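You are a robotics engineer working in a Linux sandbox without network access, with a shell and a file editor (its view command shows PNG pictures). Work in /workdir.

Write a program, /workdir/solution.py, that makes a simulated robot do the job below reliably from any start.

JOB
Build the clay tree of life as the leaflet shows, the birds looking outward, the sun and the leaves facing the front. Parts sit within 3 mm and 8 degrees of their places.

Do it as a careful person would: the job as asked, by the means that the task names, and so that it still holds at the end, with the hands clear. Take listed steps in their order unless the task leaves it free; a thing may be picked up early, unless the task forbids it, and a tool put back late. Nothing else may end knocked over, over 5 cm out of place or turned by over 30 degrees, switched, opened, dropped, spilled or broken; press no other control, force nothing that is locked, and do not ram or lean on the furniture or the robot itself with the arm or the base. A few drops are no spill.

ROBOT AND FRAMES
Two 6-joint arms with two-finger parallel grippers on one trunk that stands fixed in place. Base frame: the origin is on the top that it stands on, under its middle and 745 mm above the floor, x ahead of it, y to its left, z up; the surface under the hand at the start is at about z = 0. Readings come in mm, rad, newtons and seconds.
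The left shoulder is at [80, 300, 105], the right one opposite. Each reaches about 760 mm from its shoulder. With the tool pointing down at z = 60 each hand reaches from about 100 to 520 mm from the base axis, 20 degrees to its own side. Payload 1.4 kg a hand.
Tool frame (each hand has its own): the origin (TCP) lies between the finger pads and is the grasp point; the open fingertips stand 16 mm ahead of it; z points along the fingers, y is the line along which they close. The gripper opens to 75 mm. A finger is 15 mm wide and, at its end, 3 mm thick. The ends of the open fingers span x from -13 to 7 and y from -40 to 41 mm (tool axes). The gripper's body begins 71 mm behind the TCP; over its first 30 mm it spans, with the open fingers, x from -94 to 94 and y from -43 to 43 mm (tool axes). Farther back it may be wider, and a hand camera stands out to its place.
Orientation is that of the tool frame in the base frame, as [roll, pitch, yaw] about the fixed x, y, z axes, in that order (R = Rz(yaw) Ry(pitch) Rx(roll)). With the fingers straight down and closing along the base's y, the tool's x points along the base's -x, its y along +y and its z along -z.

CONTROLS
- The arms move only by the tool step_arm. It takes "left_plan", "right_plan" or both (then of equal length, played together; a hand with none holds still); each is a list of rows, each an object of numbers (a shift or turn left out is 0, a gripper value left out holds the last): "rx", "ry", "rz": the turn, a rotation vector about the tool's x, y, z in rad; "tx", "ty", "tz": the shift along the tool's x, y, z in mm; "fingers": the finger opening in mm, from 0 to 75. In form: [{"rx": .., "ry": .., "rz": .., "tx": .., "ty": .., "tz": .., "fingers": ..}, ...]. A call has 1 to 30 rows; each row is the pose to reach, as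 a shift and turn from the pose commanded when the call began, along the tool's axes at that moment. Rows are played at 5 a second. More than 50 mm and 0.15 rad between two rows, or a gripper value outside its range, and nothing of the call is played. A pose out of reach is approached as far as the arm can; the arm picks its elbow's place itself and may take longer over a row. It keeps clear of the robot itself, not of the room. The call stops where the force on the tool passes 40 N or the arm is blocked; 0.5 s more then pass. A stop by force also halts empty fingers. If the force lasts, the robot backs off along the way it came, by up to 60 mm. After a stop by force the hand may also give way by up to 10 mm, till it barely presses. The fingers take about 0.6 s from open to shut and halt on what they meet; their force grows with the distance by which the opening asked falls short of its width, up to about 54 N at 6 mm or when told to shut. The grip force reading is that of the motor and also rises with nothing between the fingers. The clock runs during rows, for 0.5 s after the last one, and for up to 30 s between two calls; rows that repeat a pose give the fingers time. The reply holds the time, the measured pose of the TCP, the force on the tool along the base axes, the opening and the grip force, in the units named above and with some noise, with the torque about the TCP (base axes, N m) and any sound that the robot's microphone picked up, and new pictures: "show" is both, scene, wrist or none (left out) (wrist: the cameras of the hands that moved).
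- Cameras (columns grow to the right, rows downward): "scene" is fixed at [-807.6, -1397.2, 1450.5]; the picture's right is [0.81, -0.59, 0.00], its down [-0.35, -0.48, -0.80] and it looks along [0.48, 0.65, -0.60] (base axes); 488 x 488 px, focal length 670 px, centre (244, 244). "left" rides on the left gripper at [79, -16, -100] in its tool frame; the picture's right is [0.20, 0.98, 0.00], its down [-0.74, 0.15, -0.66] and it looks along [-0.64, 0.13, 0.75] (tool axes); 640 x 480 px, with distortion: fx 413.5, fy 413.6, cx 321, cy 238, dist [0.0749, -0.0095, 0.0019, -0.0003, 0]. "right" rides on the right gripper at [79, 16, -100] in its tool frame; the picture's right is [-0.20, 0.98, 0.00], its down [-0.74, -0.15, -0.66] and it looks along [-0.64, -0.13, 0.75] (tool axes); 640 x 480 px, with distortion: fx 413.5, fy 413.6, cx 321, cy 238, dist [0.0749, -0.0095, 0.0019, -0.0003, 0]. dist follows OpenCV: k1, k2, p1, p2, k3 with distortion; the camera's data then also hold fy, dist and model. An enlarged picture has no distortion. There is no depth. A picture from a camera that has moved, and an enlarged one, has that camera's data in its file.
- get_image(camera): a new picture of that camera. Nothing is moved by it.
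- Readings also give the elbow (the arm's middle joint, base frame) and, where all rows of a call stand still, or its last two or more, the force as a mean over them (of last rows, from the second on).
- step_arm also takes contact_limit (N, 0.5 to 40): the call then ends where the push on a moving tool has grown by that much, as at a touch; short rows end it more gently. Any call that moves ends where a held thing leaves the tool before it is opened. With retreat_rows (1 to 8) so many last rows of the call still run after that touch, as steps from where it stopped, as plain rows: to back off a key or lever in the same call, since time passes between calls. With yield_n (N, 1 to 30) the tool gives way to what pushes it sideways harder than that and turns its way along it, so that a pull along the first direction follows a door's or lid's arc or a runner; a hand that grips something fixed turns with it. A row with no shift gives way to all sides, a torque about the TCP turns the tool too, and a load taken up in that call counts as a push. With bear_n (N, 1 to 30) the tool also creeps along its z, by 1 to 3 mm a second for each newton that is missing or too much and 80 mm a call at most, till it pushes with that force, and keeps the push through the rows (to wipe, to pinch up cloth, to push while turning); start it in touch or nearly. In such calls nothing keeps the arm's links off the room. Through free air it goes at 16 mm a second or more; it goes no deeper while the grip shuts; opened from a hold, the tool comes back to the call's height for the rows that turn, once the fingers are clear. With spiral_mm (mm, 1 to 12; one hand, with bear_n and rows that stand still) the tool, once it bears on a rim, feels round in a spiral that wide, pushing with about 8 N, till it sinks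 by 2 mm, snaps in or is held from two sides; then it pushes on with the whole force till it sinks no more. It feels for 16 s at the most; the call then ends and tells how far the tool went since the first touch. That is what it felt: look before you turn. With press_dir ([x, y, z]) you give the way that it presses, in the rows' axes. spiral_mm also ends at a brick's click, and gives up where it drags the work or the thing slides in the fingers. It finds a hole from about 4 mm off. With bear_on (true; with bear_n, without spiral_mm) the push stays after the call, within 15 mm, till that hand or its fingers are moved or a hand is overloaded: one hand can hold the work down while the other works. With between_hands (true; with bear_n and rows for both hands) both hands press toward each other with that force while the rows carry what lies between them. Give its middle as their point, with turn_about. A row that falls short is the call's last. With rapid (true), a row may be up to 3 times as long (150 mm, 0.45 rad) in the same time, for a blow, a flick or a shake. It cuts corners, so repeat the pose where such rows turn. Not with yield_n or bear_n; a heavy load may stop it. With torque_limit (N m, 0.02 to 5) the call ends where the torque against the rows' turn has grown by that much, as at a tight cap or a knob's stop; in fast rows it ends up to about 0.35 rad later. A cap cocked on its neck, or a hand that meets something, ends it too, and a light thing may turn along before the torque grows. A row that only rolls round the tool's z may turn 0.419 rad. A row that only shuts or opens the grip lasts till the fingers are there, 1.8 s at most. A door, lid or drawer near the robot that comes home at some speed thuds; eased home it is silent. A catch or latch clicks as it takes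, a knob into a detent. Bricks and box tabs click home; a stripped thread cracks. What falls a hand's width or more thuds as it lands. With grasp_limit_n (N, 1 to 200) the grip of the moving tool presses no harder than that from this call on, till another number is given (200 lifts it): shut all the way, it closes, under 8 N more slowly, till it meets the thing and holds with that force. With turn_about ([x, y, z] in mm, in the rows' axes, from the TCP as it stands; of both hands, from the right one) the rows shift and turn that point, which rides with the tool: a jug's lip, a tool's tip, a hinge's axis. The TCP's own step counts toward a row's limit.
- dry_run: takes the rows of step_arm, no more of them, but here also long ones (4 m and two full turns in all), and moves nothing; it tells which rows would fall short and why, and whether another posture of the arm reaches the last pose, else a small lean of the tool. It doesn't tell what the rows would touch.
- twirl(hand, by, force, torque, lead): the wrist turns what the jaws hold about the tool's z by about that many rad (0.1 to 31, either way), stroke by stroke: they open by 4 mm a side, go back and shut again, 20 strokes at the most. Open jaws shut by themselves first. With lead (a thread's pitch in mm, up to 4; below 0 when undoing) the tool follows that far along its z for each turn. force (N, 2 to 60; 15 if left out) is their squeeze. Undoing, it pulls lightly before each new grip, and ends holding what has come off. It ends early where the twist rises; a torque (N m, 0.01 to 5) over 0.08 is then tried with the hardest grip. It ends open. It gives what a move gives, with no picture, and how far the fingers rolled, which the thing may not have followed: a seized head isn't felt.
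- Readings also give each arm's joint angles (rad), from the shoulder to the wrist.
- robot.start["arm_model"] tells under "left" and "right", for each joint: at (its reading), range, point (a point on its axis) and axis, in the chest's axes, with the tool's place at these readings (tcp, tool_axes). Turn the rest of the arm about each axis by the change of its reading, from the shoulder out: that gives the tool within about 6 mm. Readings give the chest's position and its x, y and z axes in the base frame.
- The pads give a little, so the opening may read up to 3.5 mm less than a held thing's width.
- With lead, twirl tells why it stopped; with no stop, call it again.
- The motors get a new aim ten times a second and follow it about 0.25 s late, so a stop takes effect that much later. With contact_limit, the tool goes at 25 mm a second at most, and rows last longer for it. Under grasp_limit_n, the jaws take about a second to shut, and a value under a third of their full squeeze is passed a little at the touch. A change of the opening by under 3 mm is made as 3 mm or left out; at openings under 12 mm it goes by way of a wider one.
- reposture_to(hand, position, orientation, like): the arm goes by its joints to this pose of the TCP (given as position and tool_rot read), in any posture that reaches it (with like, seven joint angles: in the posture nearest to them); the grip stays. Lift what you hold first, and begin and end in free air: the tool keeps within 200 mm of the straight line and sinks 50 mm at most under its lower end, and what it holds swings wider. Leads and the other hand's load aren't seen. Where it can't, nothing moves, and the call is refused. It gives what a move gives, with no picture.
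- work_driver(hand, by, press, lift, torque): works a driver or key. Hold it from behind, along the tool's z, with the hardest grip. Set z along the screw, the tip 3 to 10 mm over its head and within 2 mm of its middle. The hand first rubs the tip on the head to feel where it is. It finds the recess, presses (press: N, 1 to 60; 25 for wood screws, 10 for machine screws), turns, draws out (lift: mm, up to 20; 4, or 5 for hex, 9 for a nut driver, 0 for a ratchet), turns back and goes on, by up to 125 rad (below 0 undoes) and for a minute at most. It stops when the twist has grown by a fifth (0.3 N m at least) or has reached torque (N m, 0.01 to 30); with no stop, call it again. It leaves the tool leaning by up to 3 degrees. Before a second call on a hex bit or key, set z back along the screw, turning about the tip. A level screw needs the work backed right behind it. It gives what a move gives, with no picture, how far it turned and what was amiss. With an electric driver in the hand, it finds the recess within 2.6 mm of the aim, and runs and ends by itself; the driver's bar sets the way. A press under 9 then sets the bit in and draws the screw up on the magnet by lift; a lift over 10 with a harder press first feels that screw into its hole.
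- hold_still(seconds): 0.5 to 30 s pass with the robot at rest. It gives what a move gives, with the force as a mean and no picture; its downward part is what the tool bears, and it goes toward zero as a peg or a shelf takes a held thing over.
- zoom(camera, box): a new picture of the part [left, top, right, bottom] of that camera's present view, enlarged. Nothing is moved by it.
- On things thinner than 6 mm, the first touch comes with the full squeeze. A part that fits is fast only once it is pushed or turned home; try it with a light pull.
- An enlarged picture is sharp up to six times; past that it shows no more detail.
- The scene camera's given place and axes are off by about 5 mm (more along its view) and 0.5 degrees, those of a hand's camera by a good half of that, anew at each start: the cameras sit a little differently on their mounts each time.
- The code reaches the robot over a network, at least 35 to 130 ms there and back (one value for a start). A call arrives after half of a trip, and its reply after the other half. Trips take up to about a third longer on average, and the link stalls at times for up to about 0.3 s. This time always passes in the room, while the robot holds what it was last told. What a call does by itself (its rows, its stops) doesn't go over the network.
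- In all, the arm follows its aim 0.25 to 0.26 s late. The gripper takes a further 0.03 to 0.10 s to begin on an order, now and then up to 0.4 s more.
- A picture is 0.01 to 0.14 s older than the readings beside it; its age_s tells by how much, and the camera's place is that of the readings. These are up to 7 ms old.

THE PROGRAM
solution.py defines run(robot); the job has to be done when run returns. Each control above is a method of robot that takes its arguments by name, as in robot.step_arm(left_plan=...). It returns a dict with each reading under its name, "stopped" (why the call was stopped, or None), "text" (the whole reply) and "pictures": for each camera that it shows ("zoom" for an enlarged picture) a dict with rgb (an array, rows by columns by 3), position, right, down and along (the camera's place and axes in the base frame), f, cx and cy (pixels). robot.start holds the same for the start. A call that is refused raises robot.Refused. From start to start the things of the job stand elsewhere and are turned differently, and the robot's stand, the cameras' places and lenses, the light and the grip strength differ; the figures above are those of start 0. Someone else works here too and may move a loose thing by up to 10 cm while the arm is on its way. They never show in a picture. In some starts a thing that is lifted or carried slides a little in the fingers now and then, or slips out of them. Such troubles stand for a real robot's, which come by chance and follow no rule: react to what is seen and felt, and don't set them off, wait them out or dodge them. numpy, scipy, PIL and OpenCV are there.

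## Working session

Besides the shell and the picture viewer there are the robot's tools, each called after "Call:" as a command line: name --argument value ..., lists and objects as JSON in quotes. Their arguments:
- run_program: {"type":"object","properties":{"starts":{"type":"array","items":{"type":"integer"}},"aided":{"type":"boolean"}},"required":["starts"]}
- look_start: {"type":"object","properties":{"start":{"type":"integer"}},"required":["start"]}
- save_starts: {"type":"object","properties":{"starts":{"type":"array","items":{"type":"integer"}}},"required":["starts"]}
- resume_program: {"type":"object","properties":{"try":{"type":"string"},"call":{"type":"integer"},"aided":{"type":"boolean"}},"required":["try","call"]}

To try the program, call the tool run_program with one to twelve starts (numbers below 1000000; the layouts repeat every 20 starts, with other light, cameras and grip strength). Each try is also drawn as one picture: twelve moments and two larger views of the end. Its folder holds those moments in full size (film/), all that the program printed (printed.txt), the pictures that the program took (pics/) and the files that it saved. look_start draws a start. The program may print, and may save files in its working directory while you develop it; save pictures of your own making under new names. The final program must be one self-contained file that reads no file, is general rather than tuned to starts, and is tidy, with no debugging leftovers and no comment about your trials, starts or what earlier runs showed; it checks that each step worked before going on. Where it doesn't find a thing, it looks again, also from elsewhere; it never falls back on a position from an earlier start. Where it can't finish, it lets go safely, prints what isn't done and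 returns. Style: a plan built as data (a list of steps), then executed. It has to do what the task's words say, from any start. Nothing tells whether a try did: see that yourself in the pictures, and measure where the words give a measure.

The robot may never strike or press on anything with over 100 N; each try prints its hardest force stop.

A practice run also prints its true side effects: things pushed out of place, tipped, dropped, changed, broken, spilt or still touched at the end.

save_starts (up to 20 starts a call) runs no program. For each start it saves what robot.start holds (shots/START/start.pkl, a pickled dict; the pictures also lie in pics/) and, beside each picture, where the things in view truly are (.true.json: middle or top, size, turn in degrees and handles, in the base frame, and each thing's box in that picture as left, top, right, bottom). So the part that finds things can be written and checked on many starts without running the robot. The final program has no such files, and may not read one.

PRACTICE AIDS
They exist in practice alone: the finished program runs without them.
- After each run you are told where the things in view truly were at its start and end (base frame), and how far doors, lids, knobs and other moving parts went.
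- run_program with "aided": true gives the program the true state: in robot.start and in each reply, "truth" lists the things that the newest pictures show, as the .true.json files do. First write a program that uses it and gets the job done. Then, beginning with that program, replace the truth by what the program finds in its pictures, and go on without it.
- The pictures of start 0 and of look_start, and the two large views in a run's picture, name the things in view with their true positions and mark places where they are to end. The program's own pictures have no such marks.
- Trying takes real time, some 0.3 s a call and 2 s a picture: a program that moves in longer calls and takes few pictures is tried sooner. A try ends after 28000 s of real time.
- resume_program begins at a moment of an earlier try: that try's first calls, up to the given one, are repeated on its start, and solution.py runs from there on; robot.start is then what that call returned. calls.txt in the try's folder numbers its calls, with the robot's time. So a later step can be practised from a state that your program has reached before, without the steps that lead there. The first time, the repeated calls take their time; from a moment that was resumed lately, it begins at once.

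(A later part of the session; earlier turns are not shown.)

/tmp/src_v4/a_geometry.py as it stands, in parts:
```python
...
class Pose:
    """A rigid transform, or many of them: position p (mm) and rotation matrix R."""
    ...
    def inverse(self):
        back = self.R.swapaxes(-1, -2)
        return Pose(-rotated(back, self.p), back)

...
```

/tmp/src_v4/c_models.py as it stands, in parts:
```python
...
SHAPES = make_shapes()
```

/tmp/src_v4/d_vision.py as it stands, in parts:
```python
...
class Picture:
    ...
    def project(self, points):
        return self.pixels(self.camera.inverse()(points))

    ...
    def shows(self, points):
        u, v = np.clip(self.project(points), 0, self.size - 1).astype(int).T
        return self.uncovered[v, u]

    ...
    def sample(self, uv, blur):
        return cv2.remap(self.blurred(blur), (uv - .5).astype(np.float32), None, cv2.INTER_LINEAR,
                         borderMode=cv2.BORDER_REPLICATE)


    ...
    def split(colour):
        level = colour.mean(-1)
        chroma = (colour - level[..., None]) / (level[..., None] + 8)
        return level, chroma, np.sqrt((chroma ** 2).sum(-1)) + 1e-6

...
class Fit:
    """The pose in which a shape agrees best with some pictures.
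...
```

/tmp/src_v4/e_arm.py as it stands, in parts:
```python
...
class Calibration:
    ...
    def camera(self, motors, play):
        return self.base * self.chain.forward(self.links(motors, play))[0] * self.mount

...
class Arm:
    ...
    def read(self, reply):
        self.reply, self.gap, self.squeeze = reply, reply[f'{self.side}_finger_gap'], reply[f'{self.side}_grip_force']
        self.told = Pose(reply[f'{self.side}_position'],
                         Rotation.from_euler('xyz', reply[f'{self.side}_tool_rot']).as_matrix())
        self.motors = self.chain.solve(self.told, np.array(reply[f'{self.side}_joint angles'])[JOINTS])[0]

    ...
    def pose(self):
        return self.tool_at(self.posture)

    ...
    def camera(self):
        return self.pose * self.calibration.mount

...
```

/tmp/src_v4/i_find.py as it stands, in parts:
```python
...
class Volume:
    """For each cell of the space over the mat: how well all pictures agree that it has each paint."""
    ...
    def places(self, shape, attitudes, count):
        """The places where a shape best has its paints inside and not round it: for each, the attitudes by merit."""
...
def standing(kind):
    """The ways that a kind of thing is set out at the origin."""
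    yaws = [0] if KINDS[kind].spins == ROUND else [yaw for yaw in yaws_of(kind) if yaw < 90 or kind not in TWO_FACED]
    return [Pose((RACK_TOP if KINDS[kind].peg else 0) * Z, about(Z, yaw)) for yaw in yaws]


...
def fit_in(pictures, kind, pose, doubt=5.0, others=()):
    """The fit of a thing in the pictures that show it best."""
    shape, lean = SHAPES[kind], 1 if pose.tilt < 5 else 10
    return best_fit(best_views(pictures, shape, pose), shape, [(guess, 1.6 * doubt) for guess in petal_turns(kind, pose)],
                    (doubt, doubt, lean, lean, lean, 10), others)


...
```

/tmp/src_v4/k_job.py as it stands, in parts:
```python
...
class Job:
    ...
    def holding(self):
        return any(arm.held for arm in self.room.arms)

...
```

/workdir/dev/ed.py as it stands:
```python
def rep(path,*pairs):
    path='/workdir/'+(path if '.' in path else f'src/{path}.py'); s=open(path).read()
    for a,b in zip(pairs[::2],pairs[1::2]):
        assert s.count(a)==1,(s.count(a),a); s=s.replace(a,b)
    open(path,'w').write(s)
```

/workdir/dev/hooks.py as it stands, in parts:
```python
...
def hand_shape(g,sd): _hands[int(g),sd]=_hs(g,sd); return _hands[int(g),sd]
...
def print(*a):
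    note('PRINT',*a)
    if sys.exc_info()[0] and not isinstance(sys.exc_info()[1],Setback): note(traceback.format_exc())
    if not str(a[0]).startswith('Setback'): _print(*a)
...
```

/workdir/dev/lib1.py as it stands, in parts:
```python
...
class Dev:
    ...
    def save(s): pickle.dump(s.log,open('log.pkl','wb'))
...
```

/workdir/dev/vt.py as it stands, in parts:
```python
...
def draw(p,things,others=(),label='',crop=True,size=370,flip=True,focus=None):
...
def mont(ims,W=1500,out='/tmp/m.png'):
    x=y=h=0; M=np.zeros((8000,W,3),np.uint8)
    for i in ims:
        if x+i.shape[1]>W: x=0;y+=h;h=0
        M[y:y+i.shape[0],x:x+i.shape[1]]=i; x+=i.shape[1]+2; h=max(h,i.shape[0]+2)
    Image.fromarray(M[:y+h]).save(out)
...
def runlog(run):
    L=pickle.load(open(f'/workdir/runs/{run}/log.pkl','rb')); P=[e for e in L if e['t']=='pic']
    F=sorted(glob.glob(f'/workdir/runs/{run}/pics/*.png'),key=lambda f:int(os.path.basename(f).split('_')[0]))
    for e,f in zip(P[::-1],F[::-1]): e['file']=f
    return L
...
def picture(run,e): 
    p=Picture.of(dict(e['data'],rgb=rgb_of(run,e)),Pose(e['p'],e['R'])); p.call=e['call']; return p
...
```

```bash
cd /workdir; cat dev/t_pick.py; cat dev/t_take.py; cat dev/x_drop.py; cat dev/x_mix.py; cat dev/sim.py; ls /tmp/found_*.pkl
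```

```text
# offline: can the fallen parts of the drop runs be brought to their seats?  t_pick.py START... [kind=..]
import sys
src=open('/workdir/dev/sim.py').read(); exec(src[:src.index("if __name__")])
def virtual(job,upto):
    for st in PLAN:
        if st is upto: return
        seat=job.seat_of(st); t=sorted(job.loose(st.kind),key=lambda t:-t.pose.p[1]*(1 if 'right' not in st.name else -1))[0]
        t.seat=seat; t.put(seat.pose(),seat.support); job.built[st.name]=t
only=[a[5:] for a in sys.argv[1:] if a.startswith('kind=')]
for s in [a for a in sys.argv[1:] if a.isdigit()]:
    there=load_job(f'018_start{s}/state_end.pkl').built['trunk'].pose.p
    for kind,p,R in pickle.load(open(f'/tmp/found_{s}.pkl','rb')):
        if only and kind not in only: continue
        job=prepare('019_start44/state_0.pkl'); pose=Pose(p-there+job.built['trunk'].pose.p,R); OUT.clear(); t0=time.time()
        steps=[st for st in PLAN if st.kind==kind]; st=steps[-1] if pose.p[1]<115 else steps[0]; virtual(job,st)
        t=sorted(job.loose(kind),key=lambda t:-t.pose.p[1]*(1 if 'right' not in st.name else -1))[0]; t.put(pose)
        for o in job.loose(kind):
            if o is not t: job.room.things.remove(o)
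        res='LOOP'
        try:
            for _ in range(6):
                job.work_on(st)
                if st.name in job.built: res='ok'; break
        except Setback as e: res=f'FAIL {e}'
        print(s,f'{st.name:20}',(p-there+[332.5,95,0]).round(),f'tilt {pose.tilt:.0f}',res,[(l.split()[-1] if 0 else l.split('pitch ')[1].split(' tilt')[0]+(' '+l.split('STOP ')[1][:3] if 'STOP' in l else '')) for l in OUT],f'{time.time()-t0:.0f}s',flush=True)
import sys
src=open('/workdir/dev/t_pick.py').read(); exec(src[:src.index("for s in [a")])
def cases(starts):
  for s in starts:
    there=load_job(f'018_start{s}/state_end.pkl').built['trunk'].pose.p
    for kind,p,R in pickle.load(open(f'/tmp/found_{s}.pkl','rb')):
        if only and kind not in only or Pose(p,R).tilt<20: continue
        job=prepare('019_start44/state_0.pkl'); pose=Pose(p-there+job.built['trunk'].pose.p,R)
        steps=[st for st in PLAN if st.kind==kind]; st=steps[-1] if pose.p[1]<115 else steps[0]; virtual(job,st)
        t=sorted(job.loose(kind),key=lambda t:-t.pose.p[1]*(1 if 'right' not in st.name else -1))[0]; t.put(pose)
        yield s,job,st,t,(p-there+[332.5,95,0]).round()
def summary(g,c):
    yaw,pitch,roll=combinations(g.yaws,g.pitches,g.rolls); k=c<np.inf
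    return f'{k.sum()}'+(f'(p{pitch[k].min():.0f}..{pitch[k].max():.0f})' if k.any() else '')
if __name__=='__main__':
  for s,job,st,t,at in cases([a for a in sys.argv[1:] if a.isdigit()]):
    P=Planner(job.room,t); seat=job.seat_of(st)
    print(s,st.name,at,f'tilt {t.pose.tilt:.0f} up',t.pose.up[:2].round(1),'low %.1f'%t.pose(t.shape.points)[:,2].min(),'near %.0f'%P.obstacles.query(t.cloud)[0].min(),
      'take',[' '.join(summary(g,P.taking(a,g,tw)[0]) for g in P.kind.lying_grips for tw,_ in twins_of(t)) for a in job.room.arms],
      'give',[' '.join(summary(g,P.giving(a,g,seat)[0]) for g in P.kind.lying_grips) for a in job.room.arms],flush=True)
def run(robot):
    robot=Counting(robot); rng=np.random.default_rng(int(robot.start['pictures']['scene']['rgb'].sum()))
    try:
        job=Job(robot); room=job.room
        for a in room.arms: a.anchor()
        for _ in range(3):
            try: job.survey(); break
            except Setback as e: note('PRINT',e)
        virtual=dict(job.built)
        for st in PLAN:
            t=Thing(st.kind,Pose(st.at,about(Z,st.yaw))); t.carrier=virtual[st.onto]; virtual[st.name]=t
        kinds=list(rng.permutation(list(KINDS)[1:])); drops=[]
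        for kind in kinds:
            if kind in ('pear','apple','pink flower','yellow flower') and rng.random()<.25: continue
            steps=[s for s in PLAN if s.kind==kind]; st=steps[rng.integers(len(steps))]; pg=KINDS[kind].peg
            seat=Seat(virtual[st.onto],Pose(st.at,about(Z,st.yaw)),st.mouth-st.at[2]+pg,pg)
            try:
                _,c=plan_fetch(room,job.loose(kind),seat); take(room,c); arm=c.arm
                way=room.way(arm,c.arrival,arm.gap)
                if way is None: room.park(room.other(arm)); way=room.way(arm,c.arrival,arm.gap)
                n=max(int(len(way)*rng.uniform(.15,.85)),2)
                if n>4: arm.sweep(way[:n-3])
                t=arm.held; at=arm.tool_at(way[n-1]).p; arm.held=None; room.things.remove(t)
                arm.sweep(way[max(n-3,0) if n>4 else 0:n],min(c.width+30,OPEN)); drops.append((kind,at)); note('DROP',kind,at)
                arm.inch(arm.pose.shifted(25*Z),6,learn=False)
            except Exception as e:
                note('PRINT',kind,repr(e))
                with suppress(Setback):
                    for a in room.arms:
                        if a.held: room.things.remove(a.held); a.release(OPEN)
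                    job.get_clear()
        truth={}; gi=robot.r.get_image
        def spy(**k):
            r=gi(**k)
            for t in r.get('truth') or []:
                if 'centre' in t: truth[t['name'],tuple(np.round(t['centre']))]=t
            return r
        class R:
            def __getattr__(s,n): return spy if n=='get_image' else getattr(real,n)
        real=robot.r; R.start=real.start; robot.r=R()
        s=Survey(room,combinations(range(115,620,35),range(-520,580,40),(0,30)).T); s.take(15)
        pics=[dict(rgb=p.rgb.clip(0,255).round().astype(np.uint8),focal=p.focal,centre=p.centre,cam=_pp(p.camera),hands=[(_name(h),_pp(q)) for h,q in p.hands]) for p in s.pictures()]
        robot.get_image(camera='scene')
        pickle.dump(dict(pics=pics,truth=list(truth.values()),drops=drops),open('fallen.pkl','wb')); save_state(job,'end')
    except Exception: note(traceback.format_exc()); _print(traceback.format_exc()[-400:])
    flush()
SHIFTS={0:(10,70),1:(-70,-60),2:(0,-65),3:(75,40)}
def which(robot):
    f=robot.start['pictures']['left']['f']
    return KEYS.get(round(float(f),3))
def tamper(job,robot):
    n=which(robot); note('START',n,os.getcwd())
    if n in SHIFTS:
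        ts=Job.trunk_shift; todo=[np.r_[SHIFTS[n],0.]]
        Job.trunk_shift=lambda s: todo.pop() if todo else ts(s)
# kinematic run of the plan without vision: sim.py RUN/state.pkl [dx dy [dyaw]]
exec(open('/workdir/dev/vt.py').read())
V=[False]
def place(arm,q): arm.motors=arm.calibration.motors(q,arm.play)
ROWS=[0]
def sweep(s,P,fingers=None):
    place(s,P[-1]); ROWS[0]+=len(P)
    if fingers is not None: s.gap=fingers
def inch(s,goal,pace=0,learn=True):
    q,m=s.solve(goal,s.posture,0)
    if m>2: raise Setback('cannot reach')
    place(s,q); return np.zeros(3)
def set_fingers(s,o,**k):
    if o is not None: s.gap=o or JOB[0].carry.width
def release(s,o): s.held=None; s.gap=o
Arm.sweep,Arm.inch,Arm.set_fingers,Arm.release,Arm.anchor=sweep,inch,set_fingers,release,lambda s:0
def close_look(*a): return True
Placing.sight=Placing.view_tree=lambda *a:0
JOB=[None]; OUT=[]; WAYS=[]
_c=Room.connect
def connect(s,arm,ends,free,tries):
    t=time.time(); r=_c(s,arm,ends,free,tries); WAYS.append((tries,len(r) if r else 0,round(time.time()-t,1))); return r
Room.connect=connect
_take=take
def take(room,c):
    yw=lambda g:round(np.degrees(np.arctan2(-g.R[0,1],g.R[1,1]))); g=c.thing.pose*c.grasp
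    OUT.append(f"{c.thing.kind:14}{c.thing.pose.p[:2].round()} {c.arm.side:5} yaw {yw(g)} -> {yw(c.arm.tool_at(c.arrival))} pitch {np.degrees(np.arccos(-c.grasp.up[2])):.0f} cost {c.cost:.1f} tilt {c.thing.pose.tilt:.0f}"); return _take(room,c)
_prun=Placing.run
def prun(s):
    if s.seat.support in s.room.racks or s.seat.support is s.room.mat: OUT[-1]+=f" STOP {s.seat.support.kind} {s.seat.pose().p[:2].round()} tilt {s.seat.pose().tilt:.0f}"
    _prun(s)
Placing.run=prun
_arr=Placing.arrive
def arrive(s):
    _arr(s); w=s.watcher.camera.p-s.mouth; o=s.arm.camera.p-s.mouth; OUT[-1]+=f" watcher {w.round()} angle {angle_between(w,o):.0f}"
Placing.arrive=arrive
def prepare(path,shift=(0,0,0),front=True):
    job=load_job(path); JOB[0]=job
    for a in job.room.arms: a.forget_nudges(); a.carrier=None; a.squeeze=0
    if not getattr(job.room,'spots',None) is not None:
        r=job.room; places=np.array([t.pose.p for t in r.things]); r.racks=racks_under(job.loose())
        r.spots=combinations(*map(np.arange,places.min(0)[:2],places.max(0)[:2]+1,(30,30)),[0]).T
    for t in job.room.things:
        if front and t.kind in TWO_FACED and not t.carrier and abs(t.pose.yaw)>90: t.put(t.pose*Pose(R=about(Z,180)))
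    t=job.built['trunk']; t.put(t.pose.turned(about(Z,shift[2]),t.pose.p).shifted([shift[0],shift[1],0]))
    return job
def play(job,verbose=True):
    fails=0
    while job.remaining() and fails<1:
        st=job.remaining()[0]; t=time.time(); n=len(OUT)
        try: job.work_on(st)
        except Setback as e: fails+=1; OUT.append(f'!! {st.name}: {e}'); job.get_clear()
        if len(OUT)>n: OUT[-1]+=f' ({time.time()-t:.0f}s)'
        if verbose:
            for l in OUT[n:]: print(l,flush=True)
    return not job.remaining()
if __name__=='__main__':
    a=sys.argv; play(prepare(a[1],[float(x) for x in (a[2:]+['0']*3)[:3]])); print(sorted(Counter(w[:2] for w in WAYS).items()),sum(w[2] for w in WAYS),ROWS)
/tmp/found_11.pkl
/tmp/found_12.pkl
/tmp/found_13.pkl
/tmp/found_14.pkl
/tmp/found_15.pkl
/tmp/found_7.pkl
/tmp/found_8.pkl
/tmp/found_9.pkl
```

```bash
cd /workdir; cat > dev/t_cand.py <<'EOF'
exec(open('/workdir/dev/vt.py').read())
import sys
for run in sys.argv[1:]:
    L=runlog(run); pics={e['call']:e for e in L if e['t']=='pic'}
    print(run)
    for i,e in enumerate(L):
        if e['t']=='fit' and e['kind']=='candle' and e['quiet'] and e['call']<70 and e['score']>.3:
            ps=[]
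            for c,cam,hands in e['pics']:
                p=picture(run,pics[c]); p.camera=Pose(*cam); p.hands=[(hand_shape(h[0][1],h[0][2]),Pose(*h[1])) for h in hands]; ps.append(p)
            T=Pose(*e['pose']); S=SHAPES['candle']
            ends=[Fit(ps,S,T,[.5]*6,(),0,(h*Z,7.2)).score for h in (0,76)]
            print('  ',i,T.p.round(),'%.2f'%e['score'],e['scores'],'ends',np.round(ends,2))
            if T.p[0]>520: mont([draw(p,[(S,T)],size=280) for p in ps])
EOF
dev/py t_cand.py 021_start0 021_start1 021_start2 021_start3 021_start52 021_start53 021_start54 021_start55 021_start56 021_start57 021_start58 021_start59
```

```text
021_start0
   70 [572.  37.   0.] 0.43 [0.48 0.38 0.46 0.53 0.23] ends [0.45 0.07]
   72 [220. 421.   0.] 0.36 [0.44 0.36 0.24 0.27] ends [0.26 0.2 ]
   73 [220. 387.   0.] 0.39 [0.28 0.46 0.34 0.43 0.38] ends [0.36 0.24]
   74 [246. 462.   0.] 0.55 [0.73 0.39 0.69 0.54 0.18] ends [0.14 0.62]
   75 [218. 285.  -1.] 0.43 [0.45 0.45 0.43 0.42 0.32] ends [0.64 0.2 ]
   76 [221. 344.  -0.] 0.40 [0.44 0.23 0.45 0.43 0.42] ends [0.42 0.27]
   77 [220. 367.   1.] 0.39 [0.26 0.49 0.34 0.44 0.34] ends [0.41 0.24]
   78 [222. 321.   0.] 0.39 [0.19 0.42 0.34 0.4  0.54] ends [0.26 0.15]
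   79 [579. 281.  -1.] 0.47 [0.4  0.46 0.49 0.5  0.49] ends [0.17 0.31]
   80 [583. 118.  -1.] 0.52 [0.52 0.5  0.36 0.76 0.48] ends [0.38 0.49]
   81 [573. 261.  -1.] 0.43 [0.32 0.41 0.45 0.47 0.51] ends [0.42 0.41]
   82 [573.  65.   1.] 0.37 [0.4  0.37 0.36 0.4  0.28] ends [0.35 0.36]
   83 [581. 140.   0.] 0.43 [0.42 0.38 0.37 0.45 0.46] ends [0.6  0.55]
   84 [573. 185.   1.] 0.56 [0.58 0.63 0.49 0.51 0.5 ] ends [0.5  0.55]
   85 [571.  -4.   0.] 0.46 [0.51 0.36 0.5  0.41 0.49] ends [0.28 0.16]
   86 [578. 218.   0.] 0.46 [0.37 0.53 0.39 0.47 0.51] ends [0.65 0.48]
   87 [ 246. -343.   -0.] 0.62 [0.67 0.7  0.29 0.83 0.7 ] ends [0.25 0.62]
021_start1
   66 [266. 462.   0.] 0.65 [0.69 0.7  0.54 0.6  0.58] ends [0.06 0.61]
   67 [ 266. -344.   -0.] 0.65 [0.62 0.72 0.67 0.54 0.55] ends [0.14 0.54]
021_start2
   73 [ 245. -339.    1.] 0.65 [0.52 0.6  0.72 0.66 0.76] ends [0.15 0.6 ]
   74 [573. 305.  -1.] 0.49 [0.44 0.48 0.52 0.43 0.5 ] ends [0.33 0.29]
   75 [218. 325.  -0.] 0.40 [0.51 0.24 0.42 0.28 0.47] ends [0.48 0.18]
   76 [218. 294.  -0.] 0.37 [0.2  0.43 0.31 0.38 0.49] ends [0.38 0.13]
   77 [246. 462.  -0.] 0.64 [0.72 0.48 0.66 0.58] ends [0.07 0.64]
021_start3
   66 [ 245. -343.    0.] 0.66 [0.65 0.54 0.74] ends [0.04 0.67]
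   67 [577. 255.  -0.] 0.49 [0.5  0.54 0.44 0.42 0.48] ends [0.38 0.32]
   69 [221. 402.   0.] 0.38 [0.27 0.53 0.35 0.39 0.24] ends [0.3  0.23]
   70 [579.  18.  -0.] 0.40 [0.37 0.41 0.28 0.44 0.46] ends [0.37 0.28]
   71 [246. 462.   0.] 0.67 [0.71 0.59 0.66 0.57 0.7 ] ends [0.14 0.66]
021_start52
   66 [ 245. -342.   -0.] 0.60 [0.71 0.68 0.55 0.41] ends [0.13 0.51]
   67 [246. 461.   1.] 0.60 [0.73 0.62 0.26 0.67 0.41] ends [0.07 0.68]
021_start53
   66 [246. 460.  -0.] 0.62 [0.7  0.58 0.5 ] ends [0.4  0.54]
   67 [ 246. -341.   -0.] 0.72 [0.71 0.76 0.66 0.68] ends [0.19 0.61]
021_start54
021_start55
   66 [ 245. -341.    0.] 0.66 [0.62 0.65 0.61 0.71] ends [0.07 0.66]
   67 [246. 462.   0.] 0.65 [0.7  0.72 0.67 0.33] ends [0.07 0.68]
021_start56
   66 [246. 444.  -1.] 0.68 [0.73 0.61 0.6  0.68] ends [0.06 0.64]
   67 [ 246. -362.   -1.] 0.69 [0.63 0.86 0.7  0.7  0.5 ] ends [0.28 0.54]
021_start57
   66 [ 226. -342.   -0.] 0.68 [0.8  0.75 0.48 0.39] ends [0.27 0.77]
   67 [201. 324.   0.] 0.35 [0.45 0.16 0.42 0.4  0.27] ends [0.29 0.18]
   68 [564. 270.  -0.] 0.46 [0.42 0.47 0.47 0.45 0.45] ends [0.43 0.3 ]
   69 [198. 361.  -0.] 0.36 [0.15 0.49 0.31 0.47 0.32] ends [0.35 0.21]
   70 [226. 462.   0.] 0.62 [0.71 0.36 0.69 0.6  0.64] ends [0.15 0.61]
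021_start58
   77 [249. 480.  -0.] 0.55 [0.56 0.52] ends [0.81 0.23]
   78 [ 245. -320.   -1.] 0.60 [0.5  0.71 0.71 0.28 0.87] ends [0.37 0.46]
021_start59
   72 [ 246. -343.   -0.] 0.64 [0.69 0.46 0.59 0.67] ends [0.04 0.64]
   73 [218. 325.  -0.] 0.43 [0.51 0.22 0.39 0.46 0.52] ends [0.49 0.25]
   74 [217. 282.   0.] 0.44 [0.3  0.15 0.67 0.36 0.58] ends [0.41 0.18]
   75 [246. 462.   0.] 0.63 [0.68 0.56 0.62 0.61 0.61] ends [0.08 0.59]
```

View /tmp/m.png

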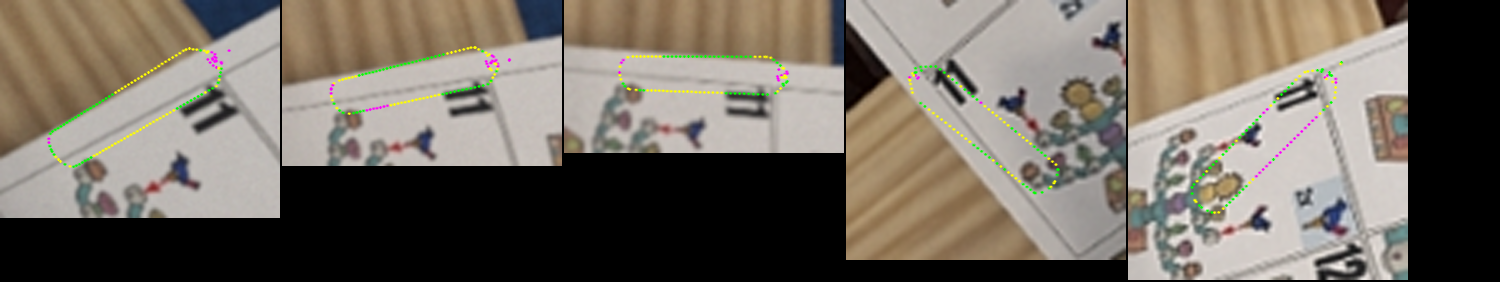

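```bash
cd /workdir; cp -r src /tmp/src_v5; cat > /tmp/e1.py <<'EOF'
import sys; sys.path.insert(0,'/workdir/dev')
from ed import rep
rep('i_find','(120, 282, 14)','(108, 282, 14)')
rep('i_find','range(115, 600, 35)','range(115, 540, 35)')
rep('k_job',"""        if (np.clip(at, low, high) != at).any() and 'bead' not in self.built and not self.holding():
            return np.r_[np.clip(at, low + 25, high - 25) - at, 0]
""","""        if (np.clip(at, low, high) != at).any() and (high - low > 50).all() and 'bead' not in self.built and not self.holding():
            return np.r_[np.clip(at, low + 25, high - 25) - at, 0]
""")
EOF
python3 /tmp/e1.py
cat > dev/t_cand2.py <<'EOF'
exec(open('/workdir/dev/vt.py').read())
import sys
def survey_pics(run,lo=0,hi=70):
    L=runlog(run); pics={e['call']:e for e in L if e['t']=='pic'}; cams={}
    for e in L:
        if e['t']=='fit' and e['quiet'] and lo<e['call']<hi and e['kind'] in SHAPES:
            for c,cam,hands in e['pics']: cams[c]=cam,hands
    ps=[]
    for c,(cam,hands) in cams.items():
        p=picture(run,pics[c]); p.camera=Pose(*cam); p.hands=[(hand_shape(h[0][1],h[0][2]),Pose(*h[1])) for h in hands]; ps.append(p)
    return ps
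if __name__=='__main__':
  for run in sys.argv[1:]:
    ps=survey_pics(run)
    if not ps: continue
    V=Volume(ps); out=[]
    for k,poses in enumerate(V.places(SHAPES['candle'],standing('candle'),30)):
        f=fit_in(ps,'candle',poses[0])
        if f.score>.38: out.append(f'#{k} {f.pose.p[:2].round()} {f.score:.2f}')
    print(run,len(ps),'; '.join(out),flush=True)
EOF
(dev/py t_cand2.py 021_start0 021_start1 021_start2 021_start3 021_start52 021_start53 > /tmp/o1.txt &  dev/py t_cand2.py 021_start55 021_start56 021_start57 021_start58 021_start59 > /tmp/o2.txt; wait); cat /tmp/o1.txt /tmp/o2.txt
```

```text
021_start0 26 #2 [220. 387.] 0.39; #3 [246. 462.] 0.55; #4 [221. 344.] 0.40; #5 [218. 285.] 0.43; #6 [220. 367.] 0.39; #7 [222. 321.] 0.39; #8 [528.  77.] 0.41; #9 [527. 128.] 0.46; #10 [530. 273.] 0.44; #12 [529. 211.] 0.43; #13 [530. 174.] 0.48; #15 [525. 243.] 0.40; #18 [ 246. -343.] 0.62; #21 [528. 103.] 0.42; #22 [451. 414.] 0.40
021_start1 26 #0 [266. 462.] 0.65; #1 [ 266. -344.] 0.65; #2 [242. 327.] 0.38; #8 [532. 181.] 0.46; #10 [533. 104.] 0.48; #12 [533. 130.] 0.44; #15 [532. 207.] 0.39; #16 [ 471. -169.] 0.41; #20 [473. 414.] 0.43; #22 [534. 250.] 0.39; #25 [465. 365.] 0.41; #28 [533. 152.] 0.48
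021_start2 26 #2 [ 245. -339.] 0.65; #3 [529. 295.] 0.44; #4 [523. 198.] 0.49; #5 [246. 462.] 0.64; #6 [221. 384.] 0.38; #11 [522. 127.] 0.42; #12 [ 530. -108.] 0.47; #13 [526.  12.] 0.38; #14 [526. 224.] 0.45; #15 [529. 265.] 0.47; #17 [528. 154.] 0.44; #18 [528. 174.] 0.50; #21 [528. 105.] 0.38; #23 [526.  53.] 0.38; #26 [453. 415.] 0.42; #27 [451. 457.] 0.43; #28 [451. 370.] 0.40; #29 [ 454. -169.] 0.40
021_start3 26 #0 [ 245. -343.] 0.66; #1 [218. 285.] 0.39; #3 [221. 402.] 0.38; #5 [246. 462.] 0.67; #8 [525. 150.] 0.47; #9 [529. 186.] 0.42; #10 [530. 110.] 0.46; #13 [218. 428.] 0.41; #14 [531. 228.] 0.43; #15 [530.  74.] 0.40; #21 [450. 451.] 0.40; #23 [ 452. -168.] 0.39; #28 [452. 414.] 0.41
021_start52 26 #0 [ 245. -342.] 0.60; #1 [246. 461.] 0.60; #2 [218. 423.] 0.41; #4 [530. 254.] 0.38; #5 [527.  92.] 0.48; #8 [522. 159.] 0.44; #9 [221. 367.] 0.39; #12 [529. -14.] 0.39; #13 [528. 117.] 0.46; #14 [ 532. -143.] 0.40; #15 [527. 197.] 0.41; #16 [530. 231.] 0.48; #28 [451. 413.] 0.41
021_start53 26 #0 [246. 460.] 0.62; #1 [526. 113.] 0.42; #2 [ 246. -341.] 0.72; #4 [218. 368.] 0.40; #7 [532.  12.] 0.44; #9 [530. 242.] 0.43; #10 [525. 186.] 0.47; #12 [527. 158.] 0.51; #13 [ 532. -143.] 0.48; #14 [527. -28.] 0.40; #17 [525.  64.] 0.38; #18 [527. 221.] 0.50; #19 [532. 142.] 0.50; #23 [528.  90.] 0.44; #25 [ 217. -225.] 0.39
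021_start55 26 #0 [221. 346.] 0.38; #1 [ 245. -341.] 0.66; #2 [246. 462.] 0.65; #3 [222. 384.] 0.41; #5 [531. 263.] 0.45; #7 [525. -11.] 0.39; #8 [218. 405.] 0.43; #9 [522. 160.] 0.49; #10 [528. 115.] 0.43; #11 [ 531. -142.] 0.45; #12 [527. 190.] 0.46; #16 [524.  87.] 0.47; #18 [530. 138.] 0.47; #21 [530. 231.] 0.45; #24 [ 216. -306.] 0.39; #26 [452. 457.] 0.40; #27 [ 454. -169.] 0.42
021_start56 25 #0 [246. 444.] 0.68; #1 [ 246. -362.] 0.69; #2 [221. 383.] 0.42; #3 [532. 243.] 0.50; #7 [530.  -7.] 0.43; #9 [ 532. -162.] 0.41; #10 [525. 162.] 0.42; #11 [523.  91.] 0.48; #13 [520. 141.] 0.44; #15 [529.  50.] 0.39; #16 [ 217. -339.] 0.40; #17 [531. 212.] 0.48; #18 [ 217. -316.] 0.39; #21 [531. 119.] 0.48; #22 [530. 190.] 0.47; #29 [451. 350.] 0.41
021_start57 26 #0 [ 226. -342.] 0.68; #1 [524. 265.] 0.46; #4 [226. 462.] 0.62; #5 [201. 387.] 0.39; #6 [522.  10.] 0.39; #7 [522. 119.] 0.43; #10 [ 532. -143.] 0.40; #11 [521. 190.] 0.50; #13 [522. -13.] 0.46; #14 [523. 165.] 0.46; #15 [526. 234.] 0.50; #16 [ 242. -365.] 0.45; #17 [526.  93.] 0.41; #20 [524. 211.] 0.48; #21 [ 435. -308.] 0.41; #22 [ 431. -169.] 0.43; #26 [ 435. -350.] 0.41; #27 [426. 452.] 0.43; #28 [522.  58.] 0.40; #29 [ 431. -211.] 0.41
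021_start58 26 #0 [249. 480.] 0.55; #1 [ 245. -320.] 0.60; #4 [218. 411.] 0.41; #5 [218. 388.] 0.41; #6 [528. 138.] 0.48; #7 [525. 186.] 0.42; #10 [218. 468.] 0.42; #11 [527. 215.] 0.48; #12 [525. 162.] 0.47; #14 [ 530. -122.] 0.40; #16 [531. 256.] 0.45; #19 [531. 239.] 0.51; #21 [527. 113.] 0.50; #23 [247. 512.] 0.45; #25 [452. 434.] 0.43; #28 [452. 391.] 0.39
021_start59 26 #0 [ 246. -343.] 0.60; #1 [218. 325.] 0.43; #2 [218. 290.] 0.41; #3 [246. 462.] 0.63; #4 [218. 387.] 0.41; #7 [524. 111.] 0.50; #9 [530. 241.] 0.41; #10 [525. 165.] 0.42; #12 [ 529. -142.] 0.43; #13 [526. -14.] 0.41; #14 [525. 190.] 0.45; #18 [527. 139.] 0.48; #22 [526. 218.] 0.48; #25 [452. 414.] 0.48; #29 [445. 365.] 0.41
```

```bash
cd /workdir; (timeout 570 dev/py t_take.py 7 8 9 11 > /tmp/o1.txt & timeout 570 dev/py t_take.py 12 13 14 15 > /tmp/o2.txt; wait); cat /tmp/o1.txt /tmp/o2.txt | cut -c1-230 | sed 's/  */ /g' | sort -k3,4
```

```text
8 sun [ 383. -337. 23.] tilt 105 up [ 0.9 -0.4] low 0.5 near 39 take ['0 0', '2(p130..140) 2(p130..140)'] give ['48(p-50..95)', '15(p-40..70)']
15 sun [ 389. -283. 24.] tilt 106 up [0.5 0.8] low 0.0 near 14 take ['0 0', '18(p-120..120) 18(p-120..120)'] give ['48(p-50..95)', '15(p-40..70)']
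11 sun [ 393. -181. 23.] tilt 105 up [ 0.9 -0.2] low 0.2 near 38 take ['0 0', '18(p95..140) 18(p95..140)'] give ['48(p-50..95)', '15(p-40..70)']
13 apple [ 397. -272. 24.] tilt 179 up [0. 0.] low -3.9 near 33 take ['0', '60(p-170..180)'] give ['38(p-40..55)', '48(p-40..55)']
12 sun [ 399. -194. 22.] tilt 105 up [-0.1 1. ] low -0.3 near 18 take ['1(p-60..-60) 1(p-60..-60)', '32(p-140..150) 32(p-140..150)'] give ['48(p-50..95)', '15(p-40..70)']
14 sun [ 408. -336. 23.] tilt 106 up [ 1. -0.1] low -0.5 near 47 take ['0 0', '7(p105..150) 7(p105..150)'] give ['48(p-50..95)', '15(p-40..70)']
9 sun [ 410. -231. 23.] tilt 106 up [0.9 0.2] low -0.0 near 4 take ['0 0', '18(p100..140) 18(p100..140)'] give ['48(p-50..95)', '15(p-40..70)']
12 apple [ 438. -258. 3.] tilt 39 up [-0.6 0.2] low -8.9 near 0 take ['0', '12(p-30..5)'] give ['38(p-40..55)', '48(p-40..55)']
11 apple [ 440. -270. 22.] tilt 125 up [-0.3 -0.8] low 0.6 near 0 take ['0', '0'] give ['38(p-40..55)', '48(p-40..55)']
14 apple [ 447. -237. 13.] tilt 91 up [-0.4 -0.9] low -0.5 near 1 take ['0', '0'] give ['38(p-40..55)', '48(p-40..55)']
8 pear [194. 147. 8.] tilt 121 up [0.4 0.8] low -11.4 near 66 take ['12(p-150..130)', '4(p130..160)'] give ['53(p-40..55)', '5(p-10..55)']
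12 pear [283. 352. 18.] tilt 123 up [0.4 0.8] low -2.4 near 14 take ['0', '0'] give ['53(p-40..55)', '5(p-10..55)']
14 pear [310. 235. 18.] tilt 119 up [-0.6 0.6] low -0.9 near 9 take ['0', '0'] give ['53(p-40..55)', '5(p-10..55)']
8 apple [335. -99. 24.] tilt 179 up [0. 0.] low -4.3 near 26 take ['49(p-170..180)', '90(p-170..180)'] give ['38(p-40..55)', '48(p-40..55)']
11 pear [406. 280. 18.] tilt 122 up [-0.7 -0.4] low -2.0 near 33 take ['6(p-130..-80)', '0'] give ['53(p-40..55)', '5(p-10..55)']
13 bead [407. 267. 18.] tilt 89 up [-0.2 1. ] low -3.2 near 35 take ['16(p-120..115) 19(p-100..130)', '0 0'] give ['97(p-70..85)', '45(p-40..70)']
14 bead [429. 268. 18.] tilt 90 up [-0.9 0.4] low -3.2 near 32 take ['3(p-90..-70) 6(p85..110)', '0 0'] give ['97(p-70..85)', '45(p-40..70)']
13 right bird [ 286. -148. 7.] tilt 79 up [-0.9 0.4] low -3.1 near 1 take ['0 0', '0 0'] give ['22(p30..100) 13(p20..60)', '17(p30..80) 41(p20..100)']
14 right bird [ 240. -107. 7.] tilt 80 up [-0.9 0.4] low -2.0 near 23 take ['2(p-70..-70) 0', '19(p-110..100) 0'] give ['22(p30..100) 13(p20..60)', '17(p30..80) 41(p20..100)']
8 right bird [ 285. -191. 7.] tilt 69 up [0.8 0.4] low -0.9 near 2 take ['7(p-80..85) 0', '5(p65..85) 0'] give ['22(p30..100) 13(p20..60)', '17(p30..80) 41(p20..100)']
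9 right bird [ 285. -142. 7.] tilt 79 up [-0.6 -0.8] low -2.2 near 0 take ['0 0', '0 0'] give ['22(p30..100) 13(p20..60)', '17(p30..80) 41(p20..100)']
7 left bird [326. 252. 8.] tilt 68 up [0.7 0.6] low -0.3 near 1 take ['0 0', '0 0'] give ['41(p25..95) 13(p-60..55)', '0 4(p45..60)']
11 short bough [ 503. -259. 27.] tilt 121 up [ 0.9 -0. ] low -6.7 near 28 take ['0 0 0 0 0 0 0 0', '0 0 0 0 0 0 0 0'] give ['0 2(p0..0) 1(p0..0) 5(p0..0)', '0 1(p0..0) 2(p0..0) 4(p0..0)']
13 short bough [239. -2. 26.] tilt 114 up [-0.8 -0.3] low -8.2 near 22 take ['3(p0..0) 3(p0..0) 3(p0..0) 3(p0..0) 1(p0..0) 0 0 1(p0..0)', '3(p0..0) 1(p0..0) 1(p0..0) 3(p0..0) 0 0 0 1(p0..0)'] give ['0 2(p0..0) 1(p0..0) 5(p0..0)'
7 long bough [410. 151. 23.] tilt 101 up [0.9 0.3] low -0.2 near 23 take ['5(p0..0) 2(p0..0) 2(p0..0) 5(p0..0) 5(p0..0) 2(p0..0) 2(p0..0) 5(p0..0)', '0 0 0 0 0 0 0 0'] give ['0 0 0 0', '0 0 1(p0..0) 0']
9 short bough [426. 84. 24.] tilt 88 up [ 0.1 -1. ] low -9.2 near 0 take ['0 0 0 0 0 0 0 0', '0 0 0 0 0 0 0 0'] give ['0 2(p0..0) 1(p0..0) 5(p0..0)', '0 1(p0..0) 2(p0..0) 4(p0..0)']
13 long bough [434. 169. 22.] tilt 101 up [ 1. -0.] low -0.4 near 2 take ['1(p0..0) 2(p0..0) 2(p0..0) 1(p0..0) 0 1(p0..0) 1(p0..0) 0', '0 1(p0..0) 1(p0..0) 0 0 1(p0..0) 1(p0..0) 0'] give ['0 0 0 0', '0 0 1(p0..0) 0']
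11 long bough [447. 191. 24.] tilt 105 up [0.9 0.2] low -3.9 near 2 take ['3(p0..0) 0 0 3(p0..0) 0 0 0 0', '0 0 0 0 0 0 0 0'] give ['0 0 0 0', '0 0 1(p0..0) 0']
14 long bough [459. 281. 19.] tilt 91 up [-1. -0.1] low -1.8 near 3 take ['7(p0..0) 9(p0..0) 9(p0..0) 7(p0..0) 4(p0..0) 6(p0..0) 7(p0..0) 4(p0..0)', '0 0 0 0 1(p0..0) 0 0 1(p0..0)'] give ['0 0 0 0', '0 0 1(p0..0) 0']
8 long bough [502. 313. 24.] tilt 114 up [ 0.9 -0.1] low -8.1 near 30 take ['0 0 0 0 0 0 0 0', '0 0 0 0 0 0 0 0'] give ['0 0 0 0', '0 0 1(p0..0) 0']
12 long bough [503. 321. 23.] tilt 111 up [ 0.9 -0.1] low -7.4 near 31 take ['0 0 0 0 0 0 0 0', '0 0 0 0 0 0 0 0'] give ['0 0 0 0', '0 0 1(p0..0) 0']
15 long bough [513. 329. 19.] tilt 107 up [ 0.9 -0.2] low -8.4 near 42 take ['0 0 0 0 0 0 0 0', '0 0 0 0 0 0 0 0'] give ['0 0 0 0', '0 0 1(p0..0) 0']
9 right candle [ 217. -160. -1.] tilt 90 up [-0. -1.] low -7.8 near 6 take ['0', '0'] give ['27(p-40..100)', '125(p-70..95)']
8 left candle [217. 261. -0.] tilt 91 up [-0. 1.] low -8.5 near 6 take ['0', '0'] give ['91(p-80..90)', '1(p65..65)']
12 right holder [ 289. -232. 17.] tilt 76 up [0.3 0.9] low 2.3 near 7 take ['0 0', '10(p55..100) 0'] give ['95(p-40..95) 82(p-50..75)', '141(p-70..95) 143(p-80..90)']
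11 left leaf [315. 229. 7.] tilt 95 up [-1. -0.2] low -0.5 near 24 take ['0 0 0 0', '0 0 0 0'] give ['17(p5..85) 14(p-20..70)', '4(p-30..55) 1(p30..30)']
12 left leaf [325. 225. 7.] tilt 95 up [-0.8 0.6] low -6.3 near 14 take ['0 0 0 0', '0 0 0 0'] give ['17(p5..85) 14(p-20..70)', '4(p-30..55) 1(p30..30)']
9 left leaf [327. 218. 7.] tilt 95 up [ 0.5 -0.9] low -0.8 near 26 take ['0 0 0 0', '0 0 0 0'] give ['17(p5..85) 14(p-20..70)', '4(p-30..55) 1(p30..30)']
14 left leaf [344. 197. 6.] tilt 95 up [-0.4 -0.9] low -1.4 near 5 take ['0 0 0 0', '0 0 0 0'] give ['17(p5..85) 14(p-20..70)', '4(p-30..55) 1(p30..30)']
7 left leaf [366. 289. 7.] tilt 94 up [1. 0.2] low -0.1 near 7 take ['0 0 0 0', '0 0 0 0'] give ['17(p5..85) 14(p-20..70)', '4(p-30..55) 1(p30..30)']
12 left pink flower [282. 324. 8.] tilt 68 up [0.9 0.1] low -0.0 near 3 take ['0', '0'] give ['151(p-60..80)', '29(p35..75)']
15 right pink flower [ 329. -134. 7.] tilt 67 up [-0.9 0.1] low -1.1 near 1 take ['0', '0'] give ['103(p-40..90)', '129(p-40..85)']
11 right yellow flower [ 292. -105. 8.] tilt 68 up [-0.4 -0.8] low -0.4 near 16 take ['0', '3(p-40..-20)'] give ['9(p20..35)', '46(p25..80)']
12 right yellow flower [317. -74. 7.] tilt 69 up [0.9 0.2] low -1.2 near 52 take ['1(p-100..-100)', '0'] give ['9(p20..35)', '46(p25..80)']
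7 left yellow flower [274. 380. 17.] tilt 46 up [-0.7 0. ] low 5.8 near 2 take ['3(p-60..-40)', '0'] give ['34(p-50..75)', '0']
9 left yellow flower [306. 351. 8.] tilt 68 up [-0.3 0.9] low -0.2 near 0 take ['0', '0'] give ['34(p-50..75)', '0']
```

```bash
cd /workdir; ls runs/018_start8 runs/018_start8/film; cat > dev/t_top.py <<'EOF'
exec(open('/workdir/dev/t_cand2.py').read().split("if __name__")[0])
ps=survey_pics(sys.argv[1]); xs=np.arange(760,60,-1.); ys=np.arange(640,-640,-1.)
G=np.stack(np.meshgrid(xs,ys,indexing='ij')+(np.zeros((len(xs),len(ys))),),-1).reshape(-1,3)
acc=[]
for p in ps:
    ok=p.shows(G)&(p.camera.inverse()(G)[:,2]>0); uv=p.project(G).reshape(len(xs),len(ys),2)
    im=p.sample(uv,.5).astype(np.float16); im[~ok.reshape(len(xs),-1)]=np.nan; acc.append(im)
M=np.nan_to_num(np.nanmedian(np.array(acc),0)).clip(0,255).astype(np.uint8)
for x in range(100,760,100): cv2.putText(M,str(x),(2,int(760-x)),0,.4,(255,0,0),1); cv2.line(M,(30,760-x),(50,760-x),(255,0,0))
for y in range(-600,640,100): cv2.putText(M,str(y),(640-y,690),0,.4,(255,0,0),1); cv2.line(M,(640-y,690),(640-y,699),(255,0,0))
Image.fromarray(M).save('/tmp/m.png')
EOF
dev/py t_top.py 021_start0 2>&1 | tail -3; python3 -c "
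from PIL import Image
import glob
a=Image.open('/tmp/m.png'); f=sorted(glob.glob('/workdir/runs/018_start8/film/*'))[-1]; b=Image.open(f); print(f,b.size)
b=b.resize((int(b.size[0]*700/b.size[1]),700)); M=Image.new('RGB',(1280,1400)); M.paste(a,(0,0)); M.paste(b,(0,700)); M.save('/tmp/m.png')"
```

```text
runs/018_start8:
calls.txt
fallen.pkl
film
film.png
log.pkl
log.txt
pics
printed.txt
solution.py
state_0.pkl
state_end.pkl
truth.txt

runs/018_start8/film:
00_0s.png
01_26s.png
02_75s.png
03_101s.png
04_142s.png
05_216s.png
06_274s.png
07_385s.png
08_479s.png
09_594s.png
10_820s.png
11_843s.png
/workdir/dev/t_top.py:8: RuntimeWarning: All-NaN slice encountered
  M=np.nan_to_num(np.nanmedian(np.array(acc),0)).clip(0,255).astype(np.uint8)
/workdir/runs/018_start8/film/11_843s.png (640, 400)
```

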